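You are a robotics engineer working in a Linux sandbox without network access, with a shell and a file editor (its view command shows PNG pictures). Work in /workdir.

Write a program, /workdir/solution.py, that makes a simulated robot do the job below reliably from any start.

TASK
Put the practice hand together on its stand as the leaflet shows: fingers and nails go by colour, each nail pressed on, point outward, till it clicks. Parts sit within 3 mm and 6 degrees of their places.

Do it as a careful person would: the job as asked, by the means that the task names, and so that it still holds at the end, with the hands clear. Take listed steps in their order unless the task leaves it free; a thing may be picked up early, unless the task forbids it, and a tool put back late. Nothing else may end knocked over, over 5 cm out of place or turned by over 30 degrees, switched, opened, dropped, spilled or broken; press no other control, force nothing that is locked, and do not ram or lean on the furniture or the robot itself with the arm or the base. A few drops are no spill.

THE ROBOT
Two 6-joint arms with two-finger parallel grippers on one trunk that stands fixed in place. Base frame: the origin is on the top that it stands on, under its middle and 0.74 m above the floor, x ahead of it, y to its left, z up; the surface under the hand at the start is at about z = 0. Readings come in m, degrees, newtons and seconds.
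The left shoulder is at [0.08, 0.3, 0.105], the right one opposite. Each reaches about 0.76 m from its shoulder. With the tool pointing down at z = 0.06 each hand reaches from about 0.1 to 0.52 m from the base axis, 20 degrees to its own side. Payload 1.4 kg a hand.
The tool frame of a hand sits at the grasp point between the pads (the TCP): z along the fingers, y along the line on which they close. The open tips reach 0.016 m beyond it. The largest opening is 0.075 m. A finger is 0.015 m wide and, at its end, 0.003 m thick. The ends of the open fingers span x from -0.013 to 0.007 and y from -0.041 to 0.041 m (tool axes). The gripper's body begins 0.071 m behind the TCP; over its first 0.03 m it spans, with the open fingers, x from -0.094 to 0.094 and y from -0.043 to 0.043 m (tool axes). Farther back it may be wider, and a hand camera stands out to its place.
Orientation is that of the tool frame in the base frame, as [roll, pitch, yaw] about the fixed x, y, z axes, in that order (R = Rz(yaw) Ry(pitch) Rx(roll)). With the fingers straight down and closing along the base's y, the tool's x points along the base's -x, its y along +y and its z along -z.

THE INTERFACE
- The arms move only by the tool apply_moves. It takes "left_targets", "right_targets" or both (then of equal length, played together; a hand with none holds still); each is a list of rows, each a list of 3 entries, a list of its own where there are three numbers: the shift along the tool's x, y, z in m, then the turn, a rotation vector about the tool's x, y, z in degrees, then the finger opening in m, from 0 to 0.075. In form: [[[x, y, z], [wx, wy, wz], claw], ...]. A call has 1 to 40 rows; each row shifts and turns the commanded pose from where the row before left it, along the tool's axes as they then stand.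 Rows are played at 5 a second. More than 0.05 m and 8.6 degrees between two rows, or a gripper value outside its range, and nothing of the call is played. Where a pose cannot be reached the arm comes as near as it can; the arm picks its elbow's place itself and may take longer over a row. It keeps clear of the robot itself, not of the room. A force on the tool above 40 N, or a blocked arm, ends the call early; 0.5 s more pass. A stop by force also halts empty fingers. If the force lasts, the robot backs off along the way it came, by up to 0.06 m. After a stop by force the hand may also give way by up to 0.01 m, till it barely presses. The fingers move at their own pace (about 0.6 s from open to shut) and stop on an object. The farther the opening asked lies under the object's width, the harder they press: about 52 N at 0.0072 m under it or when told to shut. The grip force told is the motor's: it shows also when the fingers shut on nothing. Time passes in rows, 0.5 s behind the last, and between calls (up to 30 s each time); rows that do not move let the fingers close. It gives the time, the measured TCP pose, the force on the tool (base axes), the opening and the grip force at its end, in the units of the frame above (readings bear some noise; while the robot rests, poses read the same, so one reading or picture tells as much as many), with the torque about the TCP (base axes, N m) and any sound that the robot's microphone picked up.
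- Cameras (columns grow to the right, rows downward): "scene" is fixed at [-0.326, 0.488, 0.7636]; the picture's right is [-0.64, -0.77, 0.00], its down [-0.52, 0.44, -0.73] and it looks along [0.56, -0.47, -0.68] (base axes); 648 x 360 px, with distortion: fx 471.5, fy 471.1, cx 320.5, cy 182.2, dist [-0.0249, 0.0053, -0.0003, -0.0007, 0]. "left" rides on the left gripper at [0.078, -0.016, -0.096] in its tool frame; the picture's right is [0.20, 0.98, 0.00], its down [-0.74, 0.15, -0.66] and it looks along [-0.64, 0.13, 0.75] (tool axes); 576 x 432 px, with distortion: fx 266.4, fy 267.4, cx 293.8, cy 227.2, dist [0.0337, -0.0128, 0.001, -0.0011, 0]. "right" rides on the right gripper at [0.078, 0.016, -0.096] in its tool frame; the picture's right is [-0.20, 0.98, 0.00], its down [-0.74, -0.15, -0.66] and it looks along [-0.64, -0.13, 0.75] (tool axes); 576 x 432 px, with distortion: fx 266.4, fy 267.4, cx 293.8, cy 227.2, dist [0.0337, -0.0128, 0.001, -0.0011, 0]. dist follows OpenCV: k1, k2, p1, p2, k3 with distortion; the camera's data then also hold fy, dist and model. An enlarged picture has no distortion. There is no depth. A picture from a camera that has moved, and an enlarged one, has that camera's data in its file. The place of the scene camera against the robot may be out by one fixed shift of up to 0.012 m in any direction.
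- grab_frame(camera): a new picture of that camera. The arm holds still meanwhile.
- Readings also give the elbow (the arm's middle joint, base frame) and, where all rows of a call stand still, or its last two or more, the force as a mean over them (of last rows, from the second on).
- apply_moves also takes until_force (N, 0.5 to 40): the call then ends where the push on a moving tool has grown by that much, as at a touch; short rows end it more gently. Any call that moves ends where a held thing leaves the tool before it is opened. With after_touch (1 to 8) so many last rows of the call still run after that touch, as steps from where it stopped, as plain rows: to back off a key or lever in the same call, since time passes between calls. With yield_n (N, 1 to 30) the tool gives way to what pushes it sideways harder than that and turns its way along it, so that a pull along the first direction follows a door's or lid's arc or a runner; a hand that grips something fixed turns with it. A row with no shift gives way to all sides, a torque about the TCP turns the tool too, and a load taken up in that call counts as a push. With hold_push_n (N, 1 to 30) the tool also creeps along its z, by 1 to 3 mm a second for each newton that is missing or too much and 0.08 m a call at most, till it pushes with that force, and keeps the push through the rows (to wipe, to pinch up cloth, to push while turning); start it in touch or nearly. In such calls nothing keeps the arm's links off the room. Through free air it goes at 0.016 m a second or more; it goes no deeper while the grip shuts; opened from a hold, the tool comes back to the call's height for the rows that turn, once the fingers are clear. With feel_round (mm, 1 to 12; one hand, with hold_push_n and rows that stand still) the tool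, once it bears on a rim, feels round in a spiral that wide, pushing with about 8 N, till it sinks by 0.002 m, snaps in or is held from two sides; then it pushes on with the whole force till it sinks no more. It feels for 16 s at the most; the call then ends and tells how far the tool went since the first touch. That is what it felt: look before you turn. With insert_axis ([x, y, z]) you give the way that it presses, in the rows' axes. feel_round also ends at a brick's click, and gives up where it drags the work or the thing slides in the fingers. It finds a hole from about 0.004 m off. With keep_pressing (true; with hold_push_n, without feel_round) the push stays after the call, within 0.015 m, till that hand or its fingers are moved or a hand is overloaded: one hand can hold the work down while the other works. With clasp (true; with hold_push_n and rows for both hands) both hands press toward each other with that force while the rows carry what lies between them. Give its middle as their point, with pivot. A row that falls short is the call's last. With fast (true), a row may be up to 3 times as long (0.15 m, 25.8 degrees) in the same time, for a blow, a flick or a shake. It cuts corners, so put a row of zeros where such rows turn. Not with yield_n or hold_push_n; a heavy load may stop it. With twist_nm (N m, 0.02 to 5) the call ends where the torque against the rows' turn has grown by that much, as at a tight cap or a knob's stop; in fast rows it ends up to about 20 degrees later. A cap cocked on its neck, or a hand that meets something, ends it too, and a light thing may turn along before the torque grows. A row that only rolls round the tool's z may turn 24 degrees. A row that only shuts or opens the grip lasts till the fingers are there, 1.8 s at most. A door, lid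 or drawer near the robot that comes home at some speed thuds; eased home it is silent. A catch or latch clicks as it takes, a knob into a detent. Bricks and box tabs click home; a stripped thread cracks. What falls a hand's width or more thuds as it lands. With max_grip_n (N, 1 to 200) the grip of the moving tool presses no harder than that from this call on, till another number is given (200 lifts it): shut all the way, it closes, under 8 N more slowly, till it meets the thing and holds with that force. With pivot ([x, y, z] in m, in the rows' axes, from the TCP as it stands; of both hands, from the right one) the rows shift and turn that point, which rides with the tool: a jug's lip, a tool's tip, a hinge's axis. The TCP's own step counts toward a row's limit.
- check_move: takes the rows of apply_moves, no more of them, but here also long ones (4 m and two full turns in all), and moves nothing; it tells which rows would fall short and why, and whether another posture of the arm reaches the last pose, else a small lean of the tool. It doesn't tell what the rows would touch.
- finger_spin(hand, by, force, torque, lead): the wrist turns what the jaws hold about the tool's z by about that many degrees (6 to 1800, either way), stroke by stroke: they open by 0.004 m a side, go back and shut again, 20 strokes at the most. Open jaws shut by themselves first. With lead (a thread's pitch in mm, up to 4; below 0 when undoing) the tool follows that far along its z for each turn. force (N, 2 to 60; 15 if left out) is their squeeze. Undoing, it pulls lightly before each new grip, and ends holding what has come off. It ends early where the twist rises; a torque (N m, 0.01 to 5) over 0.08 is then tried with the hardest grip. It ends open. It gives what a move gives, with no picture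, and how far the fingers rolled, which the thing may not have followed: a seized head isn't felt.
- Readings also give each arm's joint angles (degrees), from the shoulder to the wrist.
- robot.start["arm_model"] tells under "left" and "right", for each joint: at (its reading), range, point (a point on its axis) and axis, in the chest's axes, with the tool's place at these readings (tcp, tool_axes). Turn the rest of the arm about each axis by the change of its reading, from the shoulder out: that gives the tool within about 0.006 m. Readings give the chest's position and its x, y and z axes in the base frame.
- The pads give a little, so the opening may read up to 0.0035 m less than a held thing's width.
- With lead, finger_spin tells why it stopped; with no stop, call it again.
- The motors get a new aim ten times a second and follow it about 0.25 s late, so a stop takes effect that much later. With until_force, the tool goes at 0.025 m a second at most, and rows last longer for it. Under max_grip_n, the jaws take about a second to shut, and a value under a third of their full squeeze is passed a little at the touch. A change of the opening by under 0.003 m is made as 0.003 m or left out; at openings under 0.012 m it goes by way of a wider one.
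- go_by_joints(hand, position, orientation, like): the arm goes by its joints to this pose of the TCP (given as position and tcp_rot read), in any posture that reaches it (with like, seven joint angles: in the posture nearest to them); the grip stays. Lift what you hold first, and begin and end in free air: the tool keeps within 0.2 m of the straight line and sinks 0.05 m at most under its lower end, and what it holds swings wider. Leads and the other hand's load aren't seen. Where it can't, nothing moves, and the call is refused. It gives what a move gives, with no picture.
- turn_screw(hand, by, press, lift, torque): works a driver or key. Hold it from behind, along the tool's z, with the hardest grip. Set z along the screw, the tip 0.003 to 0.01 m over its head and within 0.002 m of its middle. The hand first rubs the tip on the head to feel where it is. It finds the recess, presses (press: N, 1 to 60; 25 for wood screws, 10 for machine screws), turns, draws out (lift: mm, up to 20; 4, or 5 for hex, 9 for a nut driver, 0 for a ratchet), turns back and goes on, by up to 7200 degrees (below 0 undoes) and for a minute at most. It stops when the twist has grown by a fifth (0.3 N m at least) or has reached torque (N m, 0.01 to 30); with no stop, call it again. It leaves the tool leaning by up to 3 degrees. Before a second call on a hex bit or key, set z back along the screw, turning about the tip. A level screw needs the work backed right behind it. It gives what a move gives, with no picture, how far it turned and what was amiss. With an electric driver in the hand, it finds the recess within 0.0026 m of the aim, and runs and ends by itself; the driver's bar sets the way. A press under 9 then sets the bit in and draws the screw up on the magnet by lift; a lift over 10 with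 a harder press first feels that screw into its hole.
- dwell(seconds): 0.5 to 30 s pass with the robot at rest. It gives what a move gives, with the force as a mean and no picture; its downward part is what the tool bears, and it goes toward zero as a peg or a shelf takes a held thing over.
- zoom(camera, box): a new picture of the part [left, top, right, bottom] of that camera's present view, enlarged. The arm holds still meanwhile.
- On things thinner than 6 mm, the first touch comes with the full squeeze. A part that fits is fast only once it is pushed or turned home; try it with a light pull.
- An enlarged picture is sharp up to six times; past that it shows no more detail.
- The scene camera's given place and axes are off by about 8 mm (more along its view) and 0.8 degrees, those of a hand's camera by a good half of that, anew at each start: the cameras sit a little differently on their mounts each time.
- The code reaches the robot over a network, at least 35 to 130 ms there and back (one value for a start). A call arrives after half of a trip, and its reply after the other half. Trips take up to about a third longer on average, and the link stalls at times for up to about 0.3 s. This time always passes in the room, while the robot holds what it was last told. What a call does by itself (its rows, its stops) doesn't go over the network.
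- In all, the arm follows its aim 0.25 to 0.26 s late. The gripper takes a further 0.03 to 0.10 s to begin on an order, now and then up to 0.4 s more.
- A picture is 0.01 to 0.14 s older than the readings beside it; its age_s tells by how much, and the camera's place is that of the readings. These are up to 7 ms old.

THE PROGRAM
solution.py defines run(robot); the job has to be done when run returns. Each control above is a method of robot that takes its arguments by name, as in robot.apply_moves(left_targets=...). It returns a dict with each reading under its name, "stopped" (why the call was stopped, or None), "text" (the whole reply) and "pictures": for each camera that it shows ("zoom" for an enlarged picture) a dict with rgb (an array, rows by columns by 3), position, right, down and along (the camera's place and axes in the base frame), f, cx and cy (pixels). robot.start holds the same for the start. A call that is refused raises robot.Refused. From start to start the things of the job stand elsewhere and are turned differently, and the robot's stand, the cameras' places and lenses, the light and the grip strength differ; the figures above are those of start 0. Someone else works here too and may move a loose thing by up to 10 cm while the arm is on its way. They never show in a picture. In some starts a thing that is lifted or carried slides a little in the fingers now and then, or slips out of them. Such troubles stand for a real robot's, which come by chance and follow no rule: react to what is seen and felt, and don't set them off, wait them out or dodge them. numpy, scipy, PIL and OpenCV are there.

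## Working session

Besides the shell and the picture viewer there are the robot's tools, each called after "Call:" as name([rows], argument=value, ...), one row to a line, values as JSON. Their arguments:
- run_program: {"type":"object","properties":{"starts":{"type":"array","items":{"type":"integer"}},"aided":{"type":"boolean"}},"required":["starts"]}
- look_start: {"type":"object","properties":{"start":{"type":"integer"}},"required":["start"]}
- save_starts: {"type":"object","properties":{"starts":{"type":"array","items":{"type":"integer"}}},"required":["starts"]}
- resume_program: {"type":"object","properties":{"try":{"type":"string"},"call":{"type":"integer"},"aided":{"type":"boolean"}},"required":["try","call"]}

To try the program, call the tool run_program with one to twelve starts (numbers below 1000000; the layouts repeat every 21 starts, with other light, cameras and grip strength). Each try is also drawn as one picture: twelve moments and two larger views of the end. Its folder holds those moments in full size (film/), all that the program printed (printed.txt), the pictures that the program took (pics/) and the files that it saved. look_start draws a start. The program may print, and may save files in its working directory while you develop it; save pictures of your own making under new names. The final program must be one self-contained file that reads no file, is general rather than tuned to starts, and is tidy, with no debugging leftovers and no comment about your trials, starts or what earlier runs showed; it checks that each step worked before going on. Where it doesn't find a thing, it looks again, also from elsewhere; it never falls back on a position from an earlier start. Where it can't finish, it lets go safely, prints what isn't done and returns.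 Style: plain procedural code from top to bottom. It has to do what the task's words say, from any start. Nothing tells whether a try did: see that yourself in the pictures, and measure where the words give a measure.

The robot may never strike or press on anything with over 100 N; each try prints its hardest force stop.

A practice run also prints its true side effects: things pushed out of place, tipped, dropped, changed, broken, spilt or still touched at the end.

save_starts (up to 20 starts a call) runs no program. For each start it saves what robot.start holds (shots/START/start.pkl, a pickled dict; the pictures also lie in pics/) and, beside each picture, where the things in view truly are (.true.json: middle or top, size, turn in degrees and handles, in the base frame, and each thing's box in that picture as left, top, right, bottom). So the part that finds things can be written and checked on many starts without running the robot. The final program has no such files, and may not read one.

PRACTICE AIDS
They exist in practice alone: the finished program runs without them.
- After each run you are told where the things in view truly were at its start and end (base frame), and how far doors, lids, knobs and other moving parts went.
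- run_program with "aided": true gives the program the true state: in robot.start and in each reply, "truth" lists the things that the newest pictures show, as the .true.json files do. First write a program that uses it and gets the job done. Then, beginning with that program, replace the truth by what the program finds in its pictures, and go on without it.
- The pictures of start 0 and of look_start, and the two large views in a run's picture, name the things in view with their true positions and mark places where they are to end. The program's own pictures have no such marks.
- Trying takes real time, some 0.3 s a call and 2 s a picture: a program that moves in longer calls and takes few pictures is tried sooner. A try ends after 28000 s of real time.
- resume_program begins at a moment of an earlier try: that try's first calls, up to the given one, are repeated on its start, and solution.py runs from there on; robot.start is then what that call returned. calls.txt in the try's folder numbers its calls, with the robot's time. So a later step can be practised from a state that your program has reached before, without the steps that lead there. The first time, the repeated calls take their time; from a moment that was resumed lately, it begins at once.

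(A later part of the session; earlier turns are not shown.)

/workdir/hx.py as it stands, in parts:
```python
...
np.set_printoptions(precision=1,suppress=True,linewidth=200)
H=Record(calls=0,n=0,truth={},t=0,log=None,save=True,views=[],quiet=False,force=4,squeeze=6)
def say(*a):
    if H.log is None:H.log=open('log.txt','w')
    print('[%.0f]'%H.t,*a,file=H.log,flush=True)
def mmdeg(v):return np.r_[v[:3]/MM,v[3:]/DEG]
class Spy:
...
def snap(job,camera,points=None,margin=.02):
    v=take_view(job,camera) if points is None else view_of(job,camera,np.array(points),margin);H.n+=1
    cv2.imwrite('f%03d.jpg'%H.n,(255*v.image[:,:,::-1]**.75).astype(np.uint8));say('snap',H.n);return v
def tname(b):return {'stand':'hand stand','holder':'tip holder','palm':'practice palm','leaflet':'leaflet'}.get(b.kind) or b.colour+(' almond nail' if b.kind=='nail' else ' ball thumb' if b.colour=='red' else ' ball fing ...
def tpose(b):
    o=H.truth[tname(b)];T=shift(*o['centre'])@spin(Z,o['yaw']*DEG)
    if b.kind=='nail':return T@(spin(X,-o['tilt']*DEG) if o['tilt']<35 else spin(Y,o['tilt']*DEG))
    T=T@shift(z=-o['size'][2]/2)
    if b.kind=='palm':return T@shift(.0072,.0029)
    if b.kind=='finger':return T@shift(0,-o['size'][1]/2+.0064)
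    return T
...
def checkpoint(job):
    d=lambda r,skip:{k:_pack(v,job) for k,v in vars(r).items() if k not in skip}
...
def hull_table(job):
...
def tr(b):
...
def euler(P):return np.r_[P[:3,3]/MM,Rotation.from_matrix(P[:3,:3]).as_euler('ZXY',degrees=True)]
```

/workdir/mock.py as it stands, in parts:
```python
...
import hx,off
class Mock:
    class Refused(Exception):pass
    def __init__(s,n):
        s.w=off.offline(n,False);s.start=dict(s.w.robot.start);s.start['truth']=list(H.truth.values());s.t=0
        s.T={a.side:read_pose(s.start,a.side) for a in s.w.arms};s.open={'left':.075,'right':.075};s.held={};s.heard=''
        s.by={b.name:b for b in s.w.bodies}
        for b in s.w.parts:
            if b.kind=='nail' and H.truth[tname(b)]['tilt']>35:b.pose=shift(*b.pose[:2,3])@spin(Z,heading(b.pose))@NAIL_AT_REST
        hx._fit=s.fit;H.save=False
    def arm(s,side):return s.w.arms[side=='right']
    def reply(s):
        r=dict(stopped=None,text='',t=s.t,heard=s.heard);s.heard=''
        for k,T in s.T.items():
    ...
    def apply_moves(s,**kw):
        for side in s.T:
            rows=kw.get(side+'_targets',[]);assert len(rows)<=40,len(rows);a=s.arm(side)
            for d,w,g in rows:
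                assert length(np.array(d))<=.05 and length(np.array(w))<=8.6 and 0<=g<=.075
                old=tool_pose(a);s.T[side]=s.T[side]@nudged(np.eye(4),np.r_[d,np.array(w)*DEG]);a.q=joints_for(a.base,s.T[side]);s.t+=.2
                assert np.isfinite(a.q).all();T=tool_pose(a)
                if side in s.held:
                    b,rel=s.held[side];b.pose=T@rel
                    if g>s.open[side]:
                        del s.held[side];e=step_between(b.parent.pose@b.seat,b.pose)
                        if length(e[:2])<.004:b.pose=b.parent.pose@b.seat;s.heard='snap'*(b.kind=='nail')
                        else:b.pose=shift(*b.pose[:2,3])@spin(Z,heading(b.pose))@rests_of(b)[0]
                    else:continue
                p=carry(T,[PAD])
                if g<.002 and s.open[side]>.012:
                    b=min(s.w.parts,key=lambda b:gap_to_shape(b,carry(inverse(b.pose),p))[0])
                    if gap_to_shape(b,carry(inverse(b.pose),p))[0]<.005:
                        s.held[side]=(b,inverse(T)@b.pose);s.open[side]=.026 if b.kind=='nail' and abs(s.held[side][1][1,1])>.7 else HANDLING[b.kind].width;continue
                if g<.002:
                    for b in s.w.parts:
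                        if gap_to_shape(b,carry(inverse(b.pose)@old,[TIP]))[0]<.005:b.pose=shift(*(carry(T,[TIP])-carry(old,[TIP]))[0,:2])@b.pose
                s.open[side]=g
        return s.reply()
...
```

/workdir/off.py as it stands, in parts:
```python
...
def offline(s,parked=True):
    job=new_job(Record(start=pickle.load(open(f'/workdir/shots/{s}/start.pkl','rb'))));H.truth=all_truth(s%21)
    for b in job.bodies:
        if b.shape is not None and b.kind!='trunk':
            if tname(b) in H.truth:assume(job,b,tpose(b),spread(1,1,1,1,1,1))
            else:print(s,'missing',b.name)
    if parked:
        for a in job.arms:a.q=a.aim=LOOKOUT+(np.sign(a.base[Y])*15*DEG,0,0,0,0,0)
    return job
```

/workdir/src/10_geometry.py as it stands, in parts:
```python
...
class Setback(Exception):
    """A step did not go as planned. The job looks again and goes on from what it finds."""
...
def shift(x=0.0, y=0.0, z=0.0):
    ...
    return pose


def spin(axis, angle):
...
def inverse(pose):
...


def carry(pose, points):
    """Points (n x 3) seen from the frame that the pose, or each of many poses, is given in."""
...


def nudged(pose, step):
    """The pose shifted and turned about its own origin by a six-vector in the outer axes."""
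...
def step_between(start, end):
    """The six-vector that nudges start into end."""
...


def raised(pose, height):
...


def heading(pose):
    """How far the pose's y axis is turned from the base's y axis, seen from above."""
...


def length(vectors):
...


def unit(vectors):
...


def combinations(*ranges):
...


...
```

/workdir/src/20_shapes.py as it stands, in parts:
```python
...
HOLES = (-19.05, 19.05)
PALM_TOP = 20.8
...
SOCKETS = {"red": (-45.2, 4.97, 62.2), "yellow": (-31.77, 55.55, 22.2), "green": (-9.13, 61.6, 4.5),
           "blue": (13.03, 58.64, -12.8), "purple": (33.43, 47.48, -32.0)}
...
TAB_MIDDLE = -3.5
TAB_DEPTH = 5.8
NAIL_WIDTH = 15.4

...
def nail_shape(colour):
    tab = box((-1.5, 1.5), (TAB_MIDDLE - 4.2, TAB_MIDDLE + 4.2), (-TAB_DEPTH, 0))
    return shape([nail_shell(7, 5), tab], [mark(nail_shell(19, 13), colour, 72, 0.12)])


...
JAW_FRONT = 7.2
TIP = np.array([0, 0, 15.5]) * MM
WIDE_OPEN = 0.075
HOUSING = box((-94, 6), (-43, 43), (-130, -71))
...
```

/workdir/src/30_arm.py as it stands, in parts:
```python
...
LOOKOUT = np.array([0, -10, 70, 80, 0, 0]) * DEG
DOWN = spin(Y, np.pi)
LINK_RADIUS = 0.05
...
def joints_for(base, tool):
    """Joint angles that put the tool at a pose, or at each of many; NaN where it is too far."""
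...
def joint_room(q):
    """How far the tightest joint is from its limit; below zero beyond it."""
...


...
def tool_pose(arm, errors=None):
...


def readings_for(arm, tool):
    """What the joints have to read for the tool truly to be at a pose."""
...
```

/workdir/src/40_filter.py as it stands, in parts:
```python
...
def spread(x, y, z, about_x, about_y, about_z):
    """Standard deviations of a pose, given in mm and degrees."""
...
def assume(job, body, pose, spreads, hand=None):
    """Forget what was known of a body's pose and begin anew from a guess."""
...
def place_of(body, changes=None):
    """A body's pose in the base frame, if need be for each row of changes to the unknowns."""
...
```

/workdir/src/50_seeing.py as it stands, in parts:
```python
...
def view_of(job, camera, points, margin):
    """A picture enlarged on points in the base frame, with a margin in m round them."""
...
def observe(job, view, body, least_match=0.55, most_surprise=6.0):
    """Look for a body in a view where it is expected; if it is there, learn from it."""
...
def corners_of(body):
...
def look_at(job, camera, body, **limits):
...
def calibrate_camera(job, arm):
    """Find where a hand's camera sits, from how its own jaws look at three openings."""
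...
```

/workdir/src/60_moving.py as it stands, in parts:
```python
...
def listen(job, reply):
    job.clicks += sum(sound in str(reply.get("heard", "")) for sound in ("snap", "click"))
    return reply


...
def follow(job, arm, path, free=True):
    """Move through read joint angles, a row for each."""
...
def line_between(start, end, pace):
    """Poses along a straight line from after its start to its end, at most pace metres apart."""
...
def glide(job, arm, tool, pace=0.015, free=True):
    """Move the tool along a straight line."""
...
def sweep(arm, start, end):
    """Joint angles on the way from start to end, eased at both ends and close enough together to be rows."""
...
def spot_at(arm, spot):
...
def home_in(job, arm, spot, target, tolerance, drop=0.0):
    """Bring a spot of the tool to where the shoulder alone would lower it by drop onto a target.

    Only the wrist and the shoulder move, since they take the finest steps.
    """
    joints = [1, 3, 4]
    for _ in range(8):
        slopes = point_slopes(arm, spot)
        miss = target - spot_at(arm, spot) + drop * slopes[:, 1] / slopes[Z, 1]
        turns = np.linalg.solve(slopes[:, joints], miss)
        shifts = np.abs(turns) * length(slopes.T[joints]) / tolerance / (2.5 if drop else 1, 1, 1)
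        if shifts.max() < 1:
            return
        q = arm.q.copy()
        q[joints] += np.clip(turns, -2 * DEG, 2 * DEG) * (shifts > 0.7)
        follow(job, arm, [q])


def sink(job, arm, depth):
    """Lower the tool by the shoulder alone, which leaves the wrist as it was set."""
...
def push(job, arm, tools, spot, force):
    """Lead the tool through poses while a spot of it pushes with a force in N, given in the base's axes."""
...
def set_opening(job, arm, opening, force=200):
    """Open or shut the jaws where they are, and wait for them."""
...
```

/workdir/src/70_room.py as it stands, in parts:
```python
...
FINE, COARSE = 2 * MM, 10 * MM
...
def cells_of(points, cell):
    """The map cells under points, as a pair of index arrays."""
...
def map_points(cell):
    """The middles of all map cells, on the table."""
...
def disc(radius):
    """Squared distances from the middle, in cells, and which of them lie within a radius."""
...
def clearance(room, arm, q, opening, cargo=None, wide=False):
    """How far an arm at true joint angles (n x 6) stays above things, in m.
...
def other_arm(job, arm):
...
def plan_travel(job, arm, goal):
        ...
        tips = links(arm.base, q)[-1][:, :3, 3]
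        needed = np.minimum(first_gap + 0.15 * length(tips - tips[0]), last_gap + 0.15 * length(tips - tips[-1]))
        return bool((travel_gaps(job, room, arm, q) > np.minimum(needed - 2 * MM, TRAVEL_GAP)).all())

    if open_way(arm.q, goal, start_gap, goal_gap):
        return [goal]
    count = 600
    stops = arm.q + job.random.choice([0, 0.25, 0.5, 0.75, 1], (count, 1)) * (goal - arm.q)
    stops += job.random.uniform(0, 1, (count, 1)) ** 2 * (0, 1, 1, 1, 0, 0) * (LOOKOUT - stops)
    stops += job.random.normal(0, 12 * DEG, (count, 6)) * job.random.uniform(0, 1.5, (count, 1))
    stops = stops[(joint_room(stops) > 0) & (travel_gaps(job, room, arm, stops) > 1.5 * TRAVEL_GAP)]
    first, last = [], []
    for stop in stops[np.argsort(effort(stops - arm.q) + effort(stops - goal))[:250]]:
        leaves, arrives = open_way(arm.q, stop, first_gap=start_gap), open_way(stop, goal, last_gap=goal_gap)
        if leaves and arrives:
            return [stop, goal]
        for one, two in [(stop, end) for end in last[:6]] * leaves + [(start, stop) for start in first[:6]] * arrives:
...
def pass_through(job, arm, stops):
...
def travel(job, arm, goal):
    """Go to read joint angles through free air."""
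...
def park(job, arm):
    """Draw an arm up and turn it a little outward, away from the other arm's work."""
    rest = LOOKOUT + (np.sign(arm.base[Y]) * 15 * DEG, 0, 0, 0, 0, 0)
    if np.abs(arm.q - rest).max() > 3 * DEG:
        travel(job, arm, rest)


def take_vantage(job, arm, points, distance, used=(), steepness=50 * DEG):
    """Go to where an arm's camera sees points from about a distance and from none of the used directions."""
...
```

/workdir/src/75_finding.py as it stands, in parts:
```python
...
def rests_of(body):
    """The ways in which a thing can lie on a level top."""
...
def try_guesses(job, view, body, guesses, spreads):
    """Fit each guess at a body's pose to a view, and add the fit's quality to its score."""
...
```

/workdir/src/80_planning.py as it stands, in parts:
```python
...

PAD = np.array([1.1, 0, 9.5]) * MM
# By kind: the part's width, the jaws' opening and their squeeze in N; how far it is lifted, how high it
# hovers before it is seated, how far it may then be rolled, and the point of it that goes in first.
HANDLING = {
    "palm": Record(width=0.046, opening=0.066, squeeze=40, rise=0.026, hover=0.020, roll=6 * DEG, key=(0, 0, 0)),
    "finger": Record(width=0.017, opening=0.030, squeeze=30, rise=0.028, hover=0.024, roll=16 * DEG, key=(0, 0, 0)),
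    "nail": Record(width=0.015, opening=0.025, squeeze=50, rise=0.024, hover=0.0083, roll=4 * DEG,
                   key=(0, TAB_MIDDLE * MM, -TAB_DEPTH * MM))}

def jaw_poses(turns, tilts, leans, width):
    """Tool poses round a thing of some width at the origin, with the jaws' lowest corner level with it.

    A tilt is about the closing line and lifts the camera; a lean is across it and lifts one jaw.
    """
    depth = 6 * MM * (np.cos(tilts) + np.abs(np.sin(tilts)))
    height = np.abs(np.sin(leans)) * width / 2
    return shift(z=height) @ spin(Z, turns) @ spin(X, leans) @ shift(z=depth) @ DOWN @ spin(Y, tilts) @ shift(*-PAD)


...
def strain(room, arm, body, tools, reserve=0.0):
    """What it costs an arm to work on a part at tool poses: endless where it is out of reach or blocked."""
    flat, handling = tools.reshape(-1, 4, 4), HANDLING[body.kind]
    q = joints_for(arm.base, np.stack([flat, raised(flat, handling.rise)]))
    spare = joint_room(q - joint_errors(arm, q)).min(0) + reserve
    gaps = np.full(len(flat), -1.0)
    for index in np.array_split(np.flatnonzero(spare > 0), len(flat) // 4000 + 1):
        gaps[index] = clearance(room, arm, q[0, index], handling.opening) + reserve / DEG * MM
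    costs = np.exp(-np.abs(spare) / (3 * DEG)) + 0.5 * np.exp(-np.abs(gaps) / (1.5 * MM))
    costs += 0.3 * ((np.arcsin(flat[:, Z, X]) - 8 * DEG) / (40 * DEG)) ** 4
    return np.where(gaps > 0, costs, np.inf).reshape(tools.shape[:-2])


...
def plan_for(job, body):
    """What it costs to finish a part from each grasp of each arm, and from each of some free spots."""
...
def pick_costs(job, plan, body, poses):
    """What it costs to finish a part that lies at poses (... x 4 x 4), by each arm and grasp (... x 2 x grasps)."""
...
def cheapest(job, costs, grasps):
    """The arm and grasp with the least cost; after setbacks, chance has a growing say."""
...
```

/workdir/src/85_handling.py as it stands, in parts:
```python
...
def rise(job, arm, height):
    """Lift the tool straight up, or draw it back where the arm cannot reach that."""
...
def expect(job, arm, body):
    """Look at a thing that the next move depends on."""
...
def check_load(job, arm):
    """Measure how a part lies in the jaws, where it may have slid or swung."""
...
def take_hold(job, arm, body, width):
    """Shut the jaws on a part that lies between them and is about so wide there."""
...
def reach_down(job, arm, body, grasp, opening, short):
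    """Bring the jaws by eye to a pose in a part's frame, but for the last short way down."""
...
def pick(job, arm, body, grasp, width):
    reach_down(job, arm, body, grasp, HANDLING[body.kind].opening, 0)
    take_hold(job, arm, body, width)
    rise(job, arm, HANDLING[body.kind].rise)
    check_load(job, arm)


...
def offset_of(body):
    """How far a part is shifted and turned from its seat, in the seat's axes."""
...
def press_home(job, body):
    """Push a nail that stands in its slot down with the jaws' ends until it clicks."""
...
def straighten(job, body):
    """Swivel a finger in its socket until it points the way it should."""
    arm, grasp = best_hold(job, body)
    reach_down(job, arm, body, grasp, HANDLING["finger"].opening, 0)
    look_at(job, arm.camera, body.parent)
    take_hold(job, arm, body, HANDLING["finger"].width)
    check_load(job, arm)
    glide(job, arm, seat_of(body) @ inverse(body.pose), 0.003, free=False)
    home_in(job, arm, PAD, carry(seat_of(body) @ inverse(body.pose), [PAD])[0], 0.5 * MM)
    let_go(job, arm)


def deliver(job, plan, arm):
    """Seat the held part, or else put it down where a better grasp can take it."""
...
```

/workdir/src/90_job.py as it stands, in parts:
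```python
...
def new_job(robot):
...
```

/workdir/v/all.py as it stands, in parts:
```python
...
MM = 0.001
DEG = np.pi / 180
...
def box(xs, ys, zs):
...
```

```bash
cd /workdir && cat > src/86_helping.py <<'E'


# ---------------------------------------------------------------- parts that lie badly

def turn_over(job, plan, body):
    """Pick up a nail that lies on its back by its tab, and hand it to the other arm, which takes it as usual."""
    turns, tilts, leans = combinations((-90, 90), np.arange(-27, 28, 9), (-8, 0, 8))
    pinches = shift(0, TAB_MIDDLE * MM, -MM) @ spin(Y, np.pi) @ jaw_poses(turns * DEG, tilts * DEG, leans * DEG, 0.01)
    costs = np.array([strain(plan.room, arm, body, body.pose @ pinches) for arm in job.arms])
    giver, pinch = cheapest(job, costs + (tilts / 20) ** 2 + (leans / 16) ** 2, pinches)
    pick(job, giver, body, pinch, TAB_WIDTH * MM)
    hand_over(job, plan, giver)


def meeting(job, plan, giver, taker):
    """Where a held nail can change hands, low over the table, and the grasp by which it is then taken."""
    body, count = giver.load, 30000
    places = job.random.uniform((0.2, -0.12, 0.04), (0.5, 0.12, 0.12), (count, 3))
    poses = nudged(shift(*places.T), np.c_[0 * places, Rotation.random(count, random_state=job.random).as_rotvec()])
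    q = readings_for(giver, poses @ np.array([inverse(body.pose), inverse(body.pose) @ shift(z=-STANDOFF)])[:, None])
    usable = joint_room(q).min(0) > 6 * DEG
    usable[usable] = clearance(plan.room, giver, q[0, usable], 0.01, wide=True) > 0.025
    poses = poses[usable]
    facing = (body.pose @ plan.grasps)[:, Z, Z]
    suits = (facing < np.cos(125 * DEG)) & (np.abs(plan.grasps[:, Z, Y]) < 0.01)
    grasps, costs = plan.grasps[suits], np.minimum(plan.held[job.arms.index(taker)], 9)[suits] + 2 * facing[suits]
    q = readings_for(taker, poses[:, None] @ np.array([grasps, grasps @ shift(z=-STANDOFF)])[:, None])
    usable = joint_room(q).min(0) > 6 * DEG
    usable[usable] = clearance(plan.room, taker, q[0, usable], 0.025, wide=True) > 0.025
    costs = np.where(usable, costs + 25 * poses[:, None, Z, 3], np.inf)
    if not usable.any():
        raise Setback("the hands cannot meet")
    pose, grasp = np.unravel_index(costs.argmin(), costs.shape)
    return poses[pose], grasps[grasp]


def hand_over(job, plan, giver):
    body, taker = giver.load, other_arm(job, giver)
    pose, grasp = meeting(job, plan, giver, taker)
    travel(job, giver, readings_for(giver, pose @ inverse(body.pose)))
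    check_load(job, giver)
    taker.grip = opening_for(HANDLING["nail"].width)
    travel(job, taker, readings_for(taker, place_of(body) @ grasp @ shift(z=-STANDOFF)))
    for back in (0.025, 0.001):
        expect(job, taker, body)
        glide(job, taker, place_of(body) @ grasp @ shift(z=-back), 0.006)
    look_at(job, taker.camera, body)
    home_in(job, taker, PAD, carry(place_of(body) @ grasp, [PAD])[0], 0.5 * MM)
    take_hold(job, taker, body, HANDLING["nail"].width)
    giver.load = None
    set_opening(job, giver, opening_for(TAB_WIDTH * MM))
    glide(job, giver, tool_pose(giver) @ shift(z=-STANDOFF), 0.006)
    check_load(job, taker)


def route_from(job, room, start):
    """Points along which the palm can slide over bare table until it is well within an arm's reach."""
    points, step = map_points(COARSE), round(COARSE / FINE)
    space = cv2.distanceTransform(((room.heights == 0) & job.table).astype(np.uint8), cv2.DIST_L2, 5)[::step, ::step] * FINE
    tolls = 1 + (np.maximum(0.11 - space, 0) / 0.015) ** 2
    away = np.min([length(points - arm.base * (1, 1, 0)) for arm in job.arms], 0)
    arrival = 20 * tolls + 1000 * np.maximum(np.abs(away - 0.36) - 0.11, 0)
    moves = np.argwhere(disc(2.3)[1]) - 2
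    costs = arrival
    for _ in range(40):
        options = np.array([np.roll(costs, -move, (0, 1)) + tolls * length(move) + 0.01 for move in moves])
        costs = np.minimum(arrival, options.min(0))
    cells = [np.array(cells_of(start, COARSE))]
    while costs[tuple(cells[-1])] < arrival[tuple(cells[-1])] and len(cells) < 40:
        cells.append(cells[-1] + moves[options[:, cells[-1][0], cells[-1][1]].argmin()])
    return (np.array(cells) - cells[0]) * COARSE @ np.eye(2, 3)


def hook_tools(room, arm, points):
    """Tool poses that keep a corner of the shut jaws at points, as upright as the arm can for as many as it can."""
    turns, tilts, leans = combinations(np.arange(-120, 121, 15) * DEG, np.array([-35, -25, -15]) * DEG, np.arange(-60, 61, 5) * DEG)
    bearings = np.arctan2(*(points - arm.base).T[[Y, X]])
    stances = spin(Z, turns) @ spin(X, leans) @ DOWN @ spin(Y, tilts) @ shift(*-CORNER)
    tools = (shift(*points.T) @ spin(Z, bearings))[:, None] @ stances
    q = readings_for(arm, np.stack([tools, raised(tools, 0.02)]))
    usable = joint_room(q).min(0) > 2 * DEG
    usable[usable] = clearance(room, arm, q[0, usable], 0.0) > 6 * MM
    counts = np.cumprod(usable, 0).sum(0)
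    costs = np.arccos(-stances[:, Z, Z]) + tilts - 0.1 * np.minimum(counts, 8) + 9 * (counts < 2)
    best = costs.argmin()
    return costs[best], tools[:counts[best], best]


def drag(job, plan, body):
    """Hook a corner of the jaws into a hole of a palm that no grasp reaches, and draw it nearer."""
    route = route_from(job, plan.room, body.pose[:3, 3])[:9]
    hollows = [(0, y, PALM_TOP - 2) for y in HOLES] + [(x, y, PALM_TOP - 5) for x, y, _ in SOCKETS.values()]
    options = []
    for hollow in np.array(hollows) * MM:
        for arm in job.arms:
            cost, tools = hook_tools(plan.room, arm, carry(body.pose, [hollow]) + route)
            options.append((cost + 4 * length(hollow) + 0.1 * job.setbacks * job.random.uniform(), arm, hollow, tools))
    _, arm, hollow, tools = min(options, key=lambda option: option[0])
    if len(tools) < 2:
        raise Setback(f"the {body.name} is out of reach")
    say('drag', arm.side, hollow * 1000, len(tools), euler(tools[0]), joints_for(arm.base, tools[0]) / DEG, route[len(tools) - 1] * 1000)
    hold = inverse(body.pose) @ tools[0]
    reach_down(job, arm, body, hold, 0.0, 5 * MM)
    tools = body.pose @ hold @ inverse(tools[0]) @ tools
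    sink(job, arm, 5 * MM)
    push(job, arm, [tool_pose(arm)] * 2, CORNER, -H.force * UP)
    say('touch', mmdeg(step_between(tools[0], tool_pose(arm))), tr(body)); snap(job, arm.camera); snap(job, job.scene, [spot_at(arm, TIP)], .1)
    for start, end in zip(tools, tools[1:]):
        push(job, arm, line_between(start, end, 0.006), CORNER, H.pull * unit((end - start)[:3, 3]) - H.force * UP)
        snap(job, job.scene, [spot_at(arm, TIP)], .1)
        say('dragging', mmdeg(step_between(end, tool_pose(arm))), spot_at(arm, CORNER) * 1000, tr(body))
    push(job, arm, [tool_pose(arm)] * 2, CORNER, 0 * UP)
    body.pose, body.seen = shift(*(spot_at(arm, CORNER) - carry(body.pose, [hollow])[0])[:2]) @ body.pose, False
    rise(job, arm, 0.03)
E
cat > src/95_run.py <<'E'


def advance(job, body):
    """Take the next step with a part. True once it is seen in its place."""
    for each in (body.parent, body):
        if not each.seen and not each.hand:
            find(job, each)
    offset = offset_of(body)
    body.seated = not body.hand and length(offset[:2]) < 4 * MM and offset[Z] < 6.5 * MM and length(offset[3:5]) < 14 * DEG
    body.clicked &= body.seated
    say('advance', body.name, mmdeg(offset), 'seated', body.seated, 'clicked', body.clicked, tr(body))
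    if body.seated and body.kind == "nail" and not body.clicked:
        press_home(job, body)
    elif body.seated and body.kind == "finger" and abs(offset[5]) > 2 * DEG:
        straighten(job, body)
    elif body.seated and (body.clicked or offset[Z] < 3 * MM):
        return True
    else:
        move(job, body)
    return False


def move(job, body):
    plan = plan_for(job, body)
    if not body.hand and body.pose[Z, Z] < -0.5 and body.kind == "nail":
        turn_over(job, plan, body)
    elif not body.hand:
        costs = pick_costs(job, plan, body, body.pose)
        if not np.isfinite(costs).any() and body.kind == "palm":
            drag(job, plan, body)
            return
        arm, grasp = cheapest(job, costs, plan.grasps)
        say('pick', arm.side, euler(grasp), 'cost %.1f' % costs.min())
        pick(job, arm, body, grasp, HANDLING[body.kind].width)
    elif (body.pose[Z, Z] > 0) and body.kind == "nail":
        hand_over(job, plan, body.hand)
    deliver(job, plan, body.hand)


def recover(job):
    """Free the hands from whatever they touch."""
    for arm in job.arms:
        if tool_pose(arm)[Z, 3] < 0.08:
            if arm.load is None and arm.grip == 0:
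                set_opening(job, arm, arm.opening + 8 * MM)
            rise(job, arm, 0.03)


def install(job, body):
    job.setbacks = 0
    for _ in range(14):
        try:
            if advance(job, body):
                return True
        except Setback as setback:
            say('SETBACK', setback)
            job.setbacks += 1
            try:
                recover(job)
            except Setback as setback:
                say('SETBACK', setback)
    return False
E
python3 - <<'E'
def sub(p,*pairs):
    s=open(p).read()
    for a,b in zip(pairs[::2],pairs[1::2]):
        assert a in s,(p,a);s=s.replace(a,b)
    open(p,'w').write(s)
sub('/workdir/src/20_shapes.py','NAIL_WIDTH = 15.4','TAB_WIDTH = 3','tab = box((-1.5, 1.5),','tab = box((-TAB_WIDTH / 2, TAB_WIDTH / 2),','WIDE_OPEN = 0.075','CORNER = np.array([JAW_FRONT - 1, 0, 14.5]) * MM\nWIDE_OPEN = 0.075')
sub('/workdir/src/80_planning.py','opening=0.066, ','','opening=0.030, ','','opening=0.025, ','',"the part's width, the jaws' opening and their squeeze in N;","the part's width and the jaws' squeeze in N;",
 'def jaw_poses','def opening_for(width):\n    return 1.28 * width + 7 * MM\n\n\ndef jaw_poses','handling.opening','opening_for(handling.width)','PAD = np','STANDOFF = 0.06\nPAD = np')
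sub('/workdir/src/85_handling.py','HANDLING[body.kind].opening, 0)','opening_for(width), 0)','HANDLING["finger"].opening','opening_for(HANDLING["finger"].width)')
sub('/workdir/src/60_moving.py','''    Only the wrist and the shoulder move, since they take the finest steps.
    """
    joints = [1, 3, 4]
''','''    The wrist and the shoulder are moved first, since they take the finest steps.
    """
''','''        turns = np.linalg.solve(slopes[:, joints], miss)
        shifts = np.abs(turns) * length(slopes.T[joints]) / tolerance / (2.5 if drop else 1, 1, 1)
''','''        shares = (slopes * (0.005, 0.3, 0.005, 1, 1, 0)).T
        turns = shares @ np.linalg.solve(slopes @ shares, miss)
        shifts = np.abs(turns) * length(slopes.T) / tolerance / (1, 2.5 if drop else 1, 1, 1, 1, 1)
''','''        q = arm.q.copy()
        q[joints] += np.clip(turns, -2 * DEG, 2 * DEG) * (shifts > 0.7)
        follow(job, arm, [q])
''','''        follow(job, arm, [arm.q + np.clip(turns, -2 * DEG, 2 * DEG) * (shifts > 0.7)])
''')
sub('/workdir/src/30_arm.py','DOWN = spin','PERCH = np.array([0, -10, 48, 80, 0, 0]) * DEG\nDOWN = spin')
sub('/workdir/src/70_room.py','rest = LOOKOUT + (np.sign(arm.base[Y]) * 15 * DEG','rest = PERCH + (np.sign(arm.base[Y]) * 25 * DEG','(LOOKOUT - stops)','(PERCH - stops)')
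sub('/workdir/hx.py','force=4,squeeze=6','force=6,pull=2')
sub('/workdir/off.py','LOOKOUT+(np.sign(a.base[Y])*15','PERCH+(np.sign(a.base[Y])*25')
E
cat > ex.py <<'E'
from hx import *
import hx,traceback
def begin(robot):
    job=new_job(Spy(robot))
    say('leaflet',H.truth['leaflet']['centre'],H.truth['leaflet']['yaw'])
    for a in job.arms:
        follow(job,a,sweep(a,a.q,np.r_[a.q[0],LOOKOUT[1:]]));calibrate_camera(job,a)
        pass_through(job,a,[PERCH,PERCH+(np.sign(a.base[Y])*25*DEG,0,0,0,0,0)])
    snap(job,job.scene)
    say('leaflet',H.truth['leaflet']['centre'],H.truth['leaflet']['yaw'])
    for a in job.arms:snap(job,a.camera)
    for b in [job.leaflet,job.stand,job.holder]+job.parts:
        if tname(b) in H.truth:assume(job,b,tpose(b),spread(3,3,.3,.3,.3,2) if b.kind!='nail' else spread(3,3,1,3,3,3));b.seen=True
    for n in job.nails:
        if H.truth[tname(n)]['tilt']!=24 or H.truth[tname(n)]['centre'][2]>.007:n.seen=False
    hull_table(job)
    for a in job.arms[::-1]:
        near=sorted(job.fingers,key=lambda b:abs(length(b.pose[:2,3]-a.base[:2])-.33))[:2]
        tour(job,a,near+near+[job.stand])
    say('leaflet',H.truth['leaflet']['centre'],H.truth['leaflet']['yaw'])
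    return job
def tour(job,a,bs,dist=.22):
    park(job,other_arm(job,a));used=[]
    for b in bs:
        d=take_vantage(job,a,corners_of(b),dist,used)
        if d is not None:used.append(d);look_at(job,a.camera,b)
def identify(job,a,b,n=3):
    o=H.truth[tname(b)];c=np.array(o['centre']);gs=[]
    for k,r in enumerate(rests_of(b)):
        for t in (0,np.pi):
            P=spin(Z,o['yaw']*DEG+t)@r;P[:3,3]=c;gs.append(Record(pose=P,score=0,tag='%d/%d'%(k,t)))
    used=[];save=H.save
    for k in range(n):
        d=take_vantage(job,a,c[None],.18,used,40*DEG);used+=[d]*(d is not None);assume(job,b,gs[0].pose,spread(3,3,3,10,10,10))
        v=view_of(job,a.camera,corners_of(b),.012);H.save=False;H.quiet=True
        try_guesses(job,v,b,gs,spread(2,2,2,8,8,8) if k==0 else spread(1.5,1.5,1.5,4,4,4));H.save=save;H.quiet=False
        say('guesses',b.name,[(g.tag,round(g.score,2)) for g in gs[:5]])
        assume(job,b,gs[0].pose,spread(2,2,2,3,3,3));observe(job,v,b)
    say('identified',b.name,euler(b.pose),tr(b))
def find(job,b):
    if not hasattr(job.robot.r,'w'):snap(job,job.scene)
    a=min(job.arms,key=lambda a:abs(length(tpose(b)[:2,3]-a.base[:2])-.33)+(a.load is not None));park(job,other_arm(job,a))
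    if b.kind=='nail':identify(job,a,b,2)
    else:assume(job,b,tpose(b),spread(3,3,.3,.3,.3,2));tour(job,a,[b,b],.28)
    b.seen=True
hx.find=find
def toff(b):
    if b.parent is None:return ''
    o=H.truth[tname(b)];S=tpose(b.parent)@b.seat;P=tpose(b)
    return 'TRUE off %s tilt %d'%(mmdeg(step_between(np.eye(4),inverse(S)@P))[[0,1,2,5]],o['tilt'])
def do(job,parts):
    for b in parts:
        try:ok=install(job,b)
        except Exception:say('EXC',traceback.format_exc()[-900:]);return
        say('DONE' if ok else 'FAILED',b.name,toff(b));checkpoint(job)
        if not ok:return
E
python3 - <<'E'
s=open('/workdir/mock.py').read()
s=s.replace("s.start['truth']=list(H.truth.values());s.t=0","s.start['truth']=list(H.truth.values());s.t=0")
s=s.replace("""        return r
    def apply_moves""","""        for b in s.w.parts:
            o=H.truth[tname(b)];c=b.pose
            if b.kind!='nail':c=c@inverse(inverse(shift(*o['centre'])@spin(Z,o['yaw']*DEG))@tpose(b))
            o['centre']=list(c[:3,3]);o['yaw']=heading(c)/DEG
        return r
    def apply_moves""")
s=s.replace("if b.kind=='nail' and H.truth[tname(b)]['tilt']>35:","if b.kind=='nail' and 100>H.truth[tname(b)]['tilt']>35:")
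s=s.replace("""                        del s.held[side];e=""","""                        del s.held[side]
                        if s.held:s.open[side]=g;continue
                        e=""")
s=s.replace("if g<.002 and s.open[side]>.012:","if g<.002 and s.open[side]>.009 and s.open[side]<.07:").replace(".026 if b.kind=='nail' and abs(s.held[side][1][1,1])>.7",".002 if b.kind=='nail' and s.held[side][1][2,2]>0")
open('/workdir/mock.py','w').write(s)
E
cat > solution.py <<'E'
import sys; sys.path.insert(0,'/workdir')
from ex import *
def run(robot):
    job=begin(robot);checkpoint(job)
    do(job,job.parts)
E
python3 mock.py 19 1; grep -v '] fit' v/mock/log1.txt | cut -c1-200 | head -70
```

```text
19 calls 443 robot s 291 cpu 13 -----------
1 calls 422 robot s 328 cpu 22 -----------
[0] leaflet [0.58, -0.344, 0.133] 175.0
[12] snap 185
[12] leaflet [0.58, -0.344, 0.133] 175.0
[12] snap 186
[12] snap 187
[66] leaflet [0.58, -0.344, 0.133] 175.0
[66] CHECKPOINT 44
[66] advance palm [223.5 154.5 -12.1  -0.    0.  -15. ] seated False clicked False T [712.  81.  11.] yaw -5 tilt 0
[66] drag left [-45.2   5.   15.8] 9 [668.   94.7  30.3 -78.6  25.  145. ] [-16.9  63.3  37.9  41.   20.   62.8] [-120.   80.    0.]
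[72] touch [-29.1  10.4 -49.3   3.    9.7   0.9] T [697.   86.3  11. ] yaw -5 tilt 0
[72] snap 200
[72] snap 201
[73] snap 202
[73] dragging [-31.5  16.9 -51.3   3.7  10.1   1.8] [631.1 121.2 -36.1] T [697.   86.3  11. ] yaw -5 tilt 0
[74] snap 203
[74] dragging [-28.3  19.8 -48.2   3.7   9.2   2.2] [624.5 144.1 -32.9] T [697.   86.3  11. ] yaw -5 tilt 0
[74] snap 204
[74] dragging [-35.6  12.8 -49.1   2.9  10.6   1.4] [596.8 146.8 -33.9] T [697.   86.3  11. ] yaw -5 tilt 0
[75] snap 205
[75] dragging [-32.4  16.  -46.2   3.3   9.8   1.9] [590.2 160.1 -31. ] T [697.   86.3  11. ] yaw -5 tilt 0
[76] snap 206
[76] dragging [-36.   12.2 -45.8   2.7  10.4   1.4] [566.5 166.1 -30.6] T [697.   86.3  11. ] yaw -5 tilt 0
[77] snap 207
[77] dragging [-35.9  11.8 -43.6   2.6  10.2   1.4] [546.7 175.7 -28.4] T [697.   86.3  11. ] yaw -5 tilt 0
[77] snap 208
[77] dragging [-36.1  11.5 -41.8   2.5  10.2   1.4] [526.4 185.3 -26.6] T [697.   86.3  11. ] yaw -5 tilt 0
[78] snap 209
[78] dragging [-37.4   7.1 -40.4   1.7  10.3   0.8] [515.1 180.7 -25.2] T [697.   86.3  11. ] yaw -5 tilt 0
[89] advance palm [210.  162.2 -12.   -0.    0.  -15. ] seated False clicked False T [697.   86.3  11. ] yaw -5 tilt 0
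[89] drag left [-45.2   5.   15.8] 9 [654.   99.2  30.8 -63.5  20.  145. ] [-18.4  59.8  43.3  38.8  12.1  47.3] [-110.   80.    0.]
[97] touch [-28.4   9.4 -46.5   2.8   9.2   0.5] T [682.3  91.1  11. ] yaw -5 tilt 0
[97] snap 214
[97] snap 215
[98] snap 216
[98] dragging [-21.5  21.6 -44.7   4.    7.6   2.1] [636.6 131.3 -29.1] T [682.3  91.1  11. ] yaw -5 tilt 0
[99] snap 217
[99] dragging [-29.   19.1 -47.4   3.6   9.2   1.8] [618.6 148.7 -31.9] T [682.3  91.1  11. ] yaw -5 tilt 0
[99] snap 218
[99] dragging [-34.8  12.2 -47.5   2.7  10.2   1. ] [592.6 151.5 -32. ] T [682.3  91.1  11. ] yaw -5 tilt 0
[100] snap 219
[100] dragging [-32.1  15.2 -44.8   3.1   9.5   1.4] [585.6 164.6 -29.3] T [682.3  91.1  11. ] yaw -5 tilt 0
[101] snap 220
[101] dragging [-35.4  11.5 -44.3   2.5  10.1   1. ] [562.1 170.8 -28.9] T [682.3  91.1  11. ] yaw -5 tilt 0
[102] snap 221
[102] dragging [-35.3  11.3 -42.2   2.5   9.9   1. ] [542.2 180.5 -26.8] T [682.3  91.1  11. ] yaw -5 tilt 0
[102] snap 222
[102] dragging [-35.6  10.9 -40.4   2.4   9.8   1. ] [522.  190.1 -25. ] T [682.3  91.1  11. ] yaw -5 tilt 0
[103] snap 223
[103] dragging [-36.7   6.2 -39.2   1.6   9.9   0.4] [510.8 185.1 -23.7] T [682.3  91.1  11. ] yaw -5 tilt 0
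[112] advance palm [196.1 168.7 -12.   -0.    0.  -15. ] seated False clicked False T [682.3  91.1  11. ] yaw -5 tilt 0
[112] drag left [-45.2   5.   15.8] 9 [640.5 104.2  31.2 -63.6  15.  145. ] [-17.3  59.3  42.7  43.3  15.5  46.1] [-90.  70.   0.]
[121] touch [-26.2   9.2 -42.8   2.8   8.6   0.6] T [654.7 100.8  11. ] yaw -5 tilt 0
[121] snap 228
[121] snap 229
[121] snap 230
[121] dragging [-19.6  21.3 -41.6   4.1   7.    2. ] [624.  135.7 -25.8] T [654.7 100.8  11. ] yaw -5 tilt 0
[121] snap 231
[121] dragging [-20.5  21.  -41.6   3.9   7.2   2. ] [623.1 145.2 -25.8] T [654.7 100.8  11. ] yaw -5 tilt 0
[122] snap 232
[122] dragging [-30.8  15.9 -45.1   3.3   9.4   1.5] [602.2 149.9 -29.5] T [654.7 100.8  11. ] yaw -5 tilt 0
[123] snap 233
[123] dragging [-29.9  15.3 -43.2   3.2   9.    1.4] [593.2 159.4 -27.6] T [654.7 100.8  11. ] yaw -5 tilt 0
[123] snap 234
[123] dragging [-33.4  11.5 -42.6   2.7   9.6   1. ] [569.5 165.4 -26.9] T [654.7 100.8  11. ] yaw -5 tilt 0
[124] snap 235
[124] dragging [-33.4  11.3 -40.5   2.6   9.4   1. ] [549.5 175.1 -24.9] T [654.7 100.8  11. ] yaw -5 tilt 0
[125] snap 236
[125] dragging [-33.7  10.9 -38.7   2.5   9.4   1. ] [529.2 184.8 -23.1] T [654.7 100.8  11. ] yaw -5 tilt 0
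[125] snap 237
[125] dragging [-35.1   6.  -37.3   1.7   9.5   0.4] [517.8 179.6 -21.7] T [654.7 100.8  11. ] yaw -5 tilt 0
```

```bash
cd /workdir && python3 - <<'E'
s=open('/workdir/mock.py').read()
s=s.replace("hx._fit=s.fit;H.save=False","hx._fit=s.fit;H.save=False;hx.STIFFNESS=np.full(6,1e9);hx.press=lambda job,arm,spot,forces:(_press(job,arm,spot,forces)[0] or max(forces)>10,0)")
s=s.replace("class Mock:","_press=press\nclass Mock:")
open('/workdir/mock.py','w').write(s)
E
python3 mock.py 19 1; grep -v '] fit\|snap\|dragging' v/mock/log1.txt | cut -c1-200 | head -60
```

```text
19 calls 376 robot s 288 cpu 15 +++++++++++
1 calls 536 robot s 451 cpu 34 +++++++++++
[0] leaflet [0.58, -0.344, 0.133] 175.0
[12] leaflet [0.58, -0.344, 0.133] 175.0
[66] leaflet [0.58, -0.344, 0.133] 175.0
[66] CHECKPOINT 44
[66] advance palm [223.5 154.5 -12.1  -0.    0.  -15. ] seated False clicked False T [712.  81.  11.] yaw -5 tilt 0
[66] drag left [-45.2   5.   15.8] 9 [668.   94.7  30.3 -78.6  25.  145. ] [-16.9  63.3  37.9  41.   20.   62.8] [-120.   80.    0.]
[72] touch [-1.2  0.5  0.2  0.2  0.6  0. ] T [711.2  81.2  11. ] yaw -5 tilt 0
[86] advance palm [118.9 252.  -12.   -0.    0.  -15. ] seated False clicked False T [593.1 161.2  11. ] yaw -5 tilt 0
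[86] drag left [ 0.  19.1 18.8] 9 [602.1 182.7  35.1 -27.2   0.  155. ] [-11.4  58.2  39.3  58.4   6.6  14.5] [-90.  10.   0.]
[91] touch [-1.2  0.2 -0.1  0.1  0.7  0. ] T [592.6 161.2  11. ] yaw -5 tilt 0
[103] advance palm [ 32.  275.4 -12.    0.    0.  -15.1] seated False clicked False T [503.6 170.8  11. ] yaw -5 tilt 0
[103] pick left [ -0.  -43.1  19.4 -90.    0.  162. ] cost 2.1
[117] advance palm [-409.7   46.2  -12.4    0.     0.    99.5] seated False clicked False T [ 115.7 -128.8   10.5] yaw 108 tilt 0
[117] pick right [  0.  -46.1  18.  -90.    0.  180. ] cost 0.8
[141] advance palm [-0.2 -0.2 -0.1  0.  -0.  -0.1] seated True clicked False T [ 516.  -108.2   23. ] yaw 9 tilt 0
[141] DONE palm TRUE off [0. 0. 0. 0.] tilt 0
[141] CHECKPOINT 153
[141] advance red finger [  71.5  512.4  -12.2   -0.1    0.1 -172.2] seated False clicked False T [ 40. 122.   8.] yaw -101 tilt 0
[141] pick right [ -0.   31.4  19.5 -90.    0.  153. ] cost 0.8
[167] advance red finger [-0.1 -0.1 -0.  -0.   0.   0. ] seated True clicked False T [453.5 -98.3  20.5] yaw 71 tilt 0
[167] DONE red finger TRUE off [ 0.  0. -0. -0.] tilt 0
[167] CHECKPOINT 182
[167] advance yellow finger [-77.5 214.8 -12.4   0.   -0.  -23.2] seated False clicked False T [300. 124.   8.] yaw 8 tilt 0
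[167] pick left [ -0.   40.9  19.4 -90.    0.  162. ] cost 0.4
[189] advance yellow finger [ 0.   0.1 -0.  -0.   0.   0. ] seated True clicked False T [464.4 -24.3  20.5] yaw 31 tilt 0
[189] DONE yellow finger TRUE off [ 0. -0. -0.  0.] tilt 0
[189] CHECKPOINT 211
[189] advance green finger [-416.3   93.8  -12.4   -0.     0.   -35.5] seated False clicked False T [ 92. -14.   8.] yaw -22 tilt 0
[189] pick left [ -0.   47.5  19.5 -90.    0.  153. ] cost 0.8
[207] advance green finger [-0.1  0.  -0.1 -0.   0.   0. ] seated True clicked False T [494.8  -6.3  20.5] yaw 13 tilt 0
[207] DONE green finger TRUE off [-0.  0. -0.  0.] tilt 0
[207] CHECKPOINT 239
[207] advance blue finger [-175.1  146.   -12.5   -0.     0.    18.8] seated False clicked False T [352. 148.   8.] yaw 15 tilt 0
[207] pick right [ -2.4  37.   20.6  90.   -8.  153. ] cost 1.1
[231] advance blue finger [-0.  -0.1 -0.1 -0.  -0.   0. ] seated True clicked False T [528.7  -8.2  20.5] yaw -3 tilt 0
[231] DONE blue finger TRUE off [ 0. -0. -0. -0.] tilt 0
[231] CHECKPOINT 269
[231] advance purple finger [-336.9  -25.   -12.5   -0.     0.    25.9] seated False clicked False T [226.  85.   8.] yaw 3 tilt 0
[231] pick right [ -2.4  28.   20.6  90.   -8.  153. ] cost 1.1
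[247] advance purple finger [ 0.1 -0.2 -0.1 -0.   0.  -0. ] seated True clicked False T [559.2 -26.2  20.5] yaw -22 tilt 0
[247] DONE purple finger TRUE off [ 0.  0. -0. -0.] tilt 0
[247] CHECKPOINT 297
[247] advance red nail [ 69.6 129.7 -13.4 -11.9 -28.  131.4] seated False clicked False T [336.  11.   6.] yaw -155 tilt 24
[247] pick right [  0.   -3.6  14.7 -90.    0.  180. ] cost 0.3
[265] advance red nail [-0.   0.1  0.3  0.   0.   0. ] seated True clicked True T [430.8 -90.5  21.5] yaw 71 tilt 24
[265] DONE red nail TRUE off [0. 0. 0. 0.] tilt 24
[265] CHECKPOINT 329
[265] advance yellow nail [-215.7  161.8  -13.4  -23.7   -4.1   19.5] seated False clicked False T [176.  32.   6.] yaw 51 tilt 24
[265] pick right [  -2.2   -5.1   15.8  -90.     8.  -171. ] cost 0.4
[281] advance yellow nail [-0.   0.1  0.3 -0.   0.   0. ] seated True clicked True T [446.8   4.7  21.5] yaw 31 tilt 24
[281] DONE yellow nail TRUE off [-0.  0.  0. -0.] tilt 24
[281] CHECKPOINT 361
[292] guesses green nail [('5/0', np.float64(1.0)), ('4/0', np.float64(0.62)), ('3/0', np.float64(-1.28)), ('2/0', np.float64(-1.63)), ('0/3', np.float64(-1.77))]
[297] guesses green nail [('5/0', np.float64(2.0)), ('4/0', np.float64(1.62)), ('3/0', np.float64(-0.28)), ('2/0', np.float64(-0.63)), ('0/3', np.float64(-0.77))]
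[297] identified green nail [377.1  70.1   6.   52.    0.  170. ] T [377.  70.   6.] yaw 52 tilt 170
[297] advance green nail [-95.1  63.   -3.8 -56.2 160.9   5. ] seated False clicked False T [377.  70.   6.] yaw 52 tilt 170
[345] advance green nail [-198.6   49.6  -13.6  -11.1  -28.8  135.1] seated False clicked False T [278.9  24.9   5.9] yaw 151 tilt 170
[345] pick right [  -2.2   -5.1   15.8  -90.     8.  -171. ] cost 0.4
[371] advance green nail [ 0.   0.1  0.4  0.  -0.   0. ] seated True clicked True T [485.7  31.5  21.5] yaw 13 tilt 170
[371] DONE green nail TRUE off [-0.  0.  0.  0.] tilt 170
```

Call:
run_program(starts=[19,1], aided=true)

```text
start 19: the program ran to its end; ended at 446 s after 229 calls; force stops 0; side effects: ph palm is still touched; picture: runs/027_start19/film.png
truly, at the start (base frame, m): hand stand middle [0.288, 0.171, 0.015], turned 88.0 degrees; practice palm middle [0.299, 0.395, 0.011], turned 114.0 degrees; red ball thumb middle [0.144, -0.15, 0.008], turned -74.0 degrees; yellow ball finger middle [0.303, -0.005, 0.008], turned -71.0 degrees; green ball finger middle [0.264, -0.318, 0.008], turned 0.0 degrees; blue ball finger middle [0.172, -0.007, 0.008], turned 72.0 degrees; purple ball finger middle [0.237, -0.184, 0.008], turned 124.0 degrees; red almond nail middle [0.266, -0.104, 0.006], turned 94.0 degrees; yellow almond nail middle [0.358, -0.319, 0.006], turned 8.0 degrees; green almond nail middle [0.343, -0.063, 0.02], turned 90.0 degrees; blue almond nail middle [0.418, -0.084, 0.006], turned -7.0 degrees; purple almond nail middle [0.245, -0.238, 0.006], turned 53.0 degrees; tip holder middle [0.347, -0.155, 0.01], turned 90.0 degrees; leaflet middle [0.598, 0.039, 0.133], turned -77.0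 degrees; tall glass middle [0.69, -0.449, 0.075], turned -90.0 degrees
truly, at the end (base frame, m): hand stand middle [0.288, 0.171, 0.015], turned 88.0 degrees; practice palm middle [0.326, 0.17, 0.066], turned 86.0 degrees; red ball thumb middle [0.144, -0.15, 0.008], turned -74.0 degrees; yellow ball finger middle [0.303, -0.005, 0.008], turned -71.0 degrees; green ball finger middle [0.264, -0.318, 0.008], turned 0.0 degrees; blue ball finger middle [0.172, -0.007, 0.008], turned 72.0 degrees; purple ball finger middle [0.237, -0.184, 0.008], turned 124.0 degrees; red almond nail middle [0.266, -0.104, 0.006], turned 94.0 degrees; yellow almond nail middle [0.358, -0.319, 0.006], turned 8.0 degrees; green almond nail middle [0.343, -0.063, 0.02], turned 90.0 degrees; blue almond nail middle [0.418, -0.084, 0.006], turned -7.0 degrees; purple almond nail middle [0.245, -0.238, 0.006], turned 53.0 degrees; leaflet middle [0.596, 0.033, 0.133], turned -75.0 degrees; tip holder middle [0.347, -0.155, 0.01], turned 90.0 degrees

start 1: the program ran to its end; ended at 445 s after 326 calls; force stops 0; side effects: none; picture: runs/027_start1/film.png
truly, at the start (base frame, m): hand stand middle [0.508, -0.066, 0.015], turned 9.0 degrees; practice palm middle [0.712, 0.081, 0.011], turned -6.0 degrees; red ball thumb middle [0.04, 0.122, 0.008], turned -101.0 degrees; yellow ball finger middle [0.3, 0.124, 0.008], turned 8.0 degrees; green ball finger middle [0.092, -0.014, 0.008], turned -22.0 degrees; blue ball finger middle [0.352, 0.148, 0.008], turned 15.0 degrees; purple ball finger middle [0.226, 0.085, 0.008], turned 3.0 degrees; red almond nail middle [0.336, 0.011, 0.006], turned -155.0 degrees; yellow almond nail middle [0.176, 0.032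, 0.006], turned 51.0 degrees; green almond nail middle [0.377, 0.07, 0.006], turned 52.0 degrees; blue almond nail middle [0.277, -0.236, 0.006], turned 4.0 degrees; purple almond nail middle [0.203, -0.147, 0.006], turned 79.0 degrees; leaflet middle [0.58, -0.344, 0.133], turned 175.0 degrees; tip holder middle [0.245, -0.047, 0.01], turned 0.0 degrees
truly, at the end (base frame, m): hand stand middle [0.508, -0.066, 0.015], turned 9.0 degrees; practice palm middle [0.152, 0.125, 0.011], turned -174.0 degrees; red ball thumb middle [0.04, 0.122, 0.008], turned -101.0 degrees; yellow ball finger middle [0.3, 0.124, 0.008], turned 8.0 degrees; green ball finger middle [0.092, -0.014, 0.008], turned -22.0 degrees; blue ball finger middle [0.352, 0.148, 0.008], turned 15.0 degrees; purple ball finger middle [0.226, 0.085, 0.008], turned 3.0 degrees; red almond nail middle [0.336, 0.011, 0.006], turned -155.0 degrees; yellow almond nail middle [0.176, 0.032, 0.006], turned 51.0 degrees; green almond nail middle [0.377, 0.07, 0.006], turned 52.0 degrees; blue almond nail middle [0.277, -0.236, 0.006], turned 4.0 degrees; purple almond nail middle [0.203, -0.147, 0.006], turned 79.0 degrees; tip holder middle [0.245, -0.047, 0.01], turned 0.0 degrees
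```

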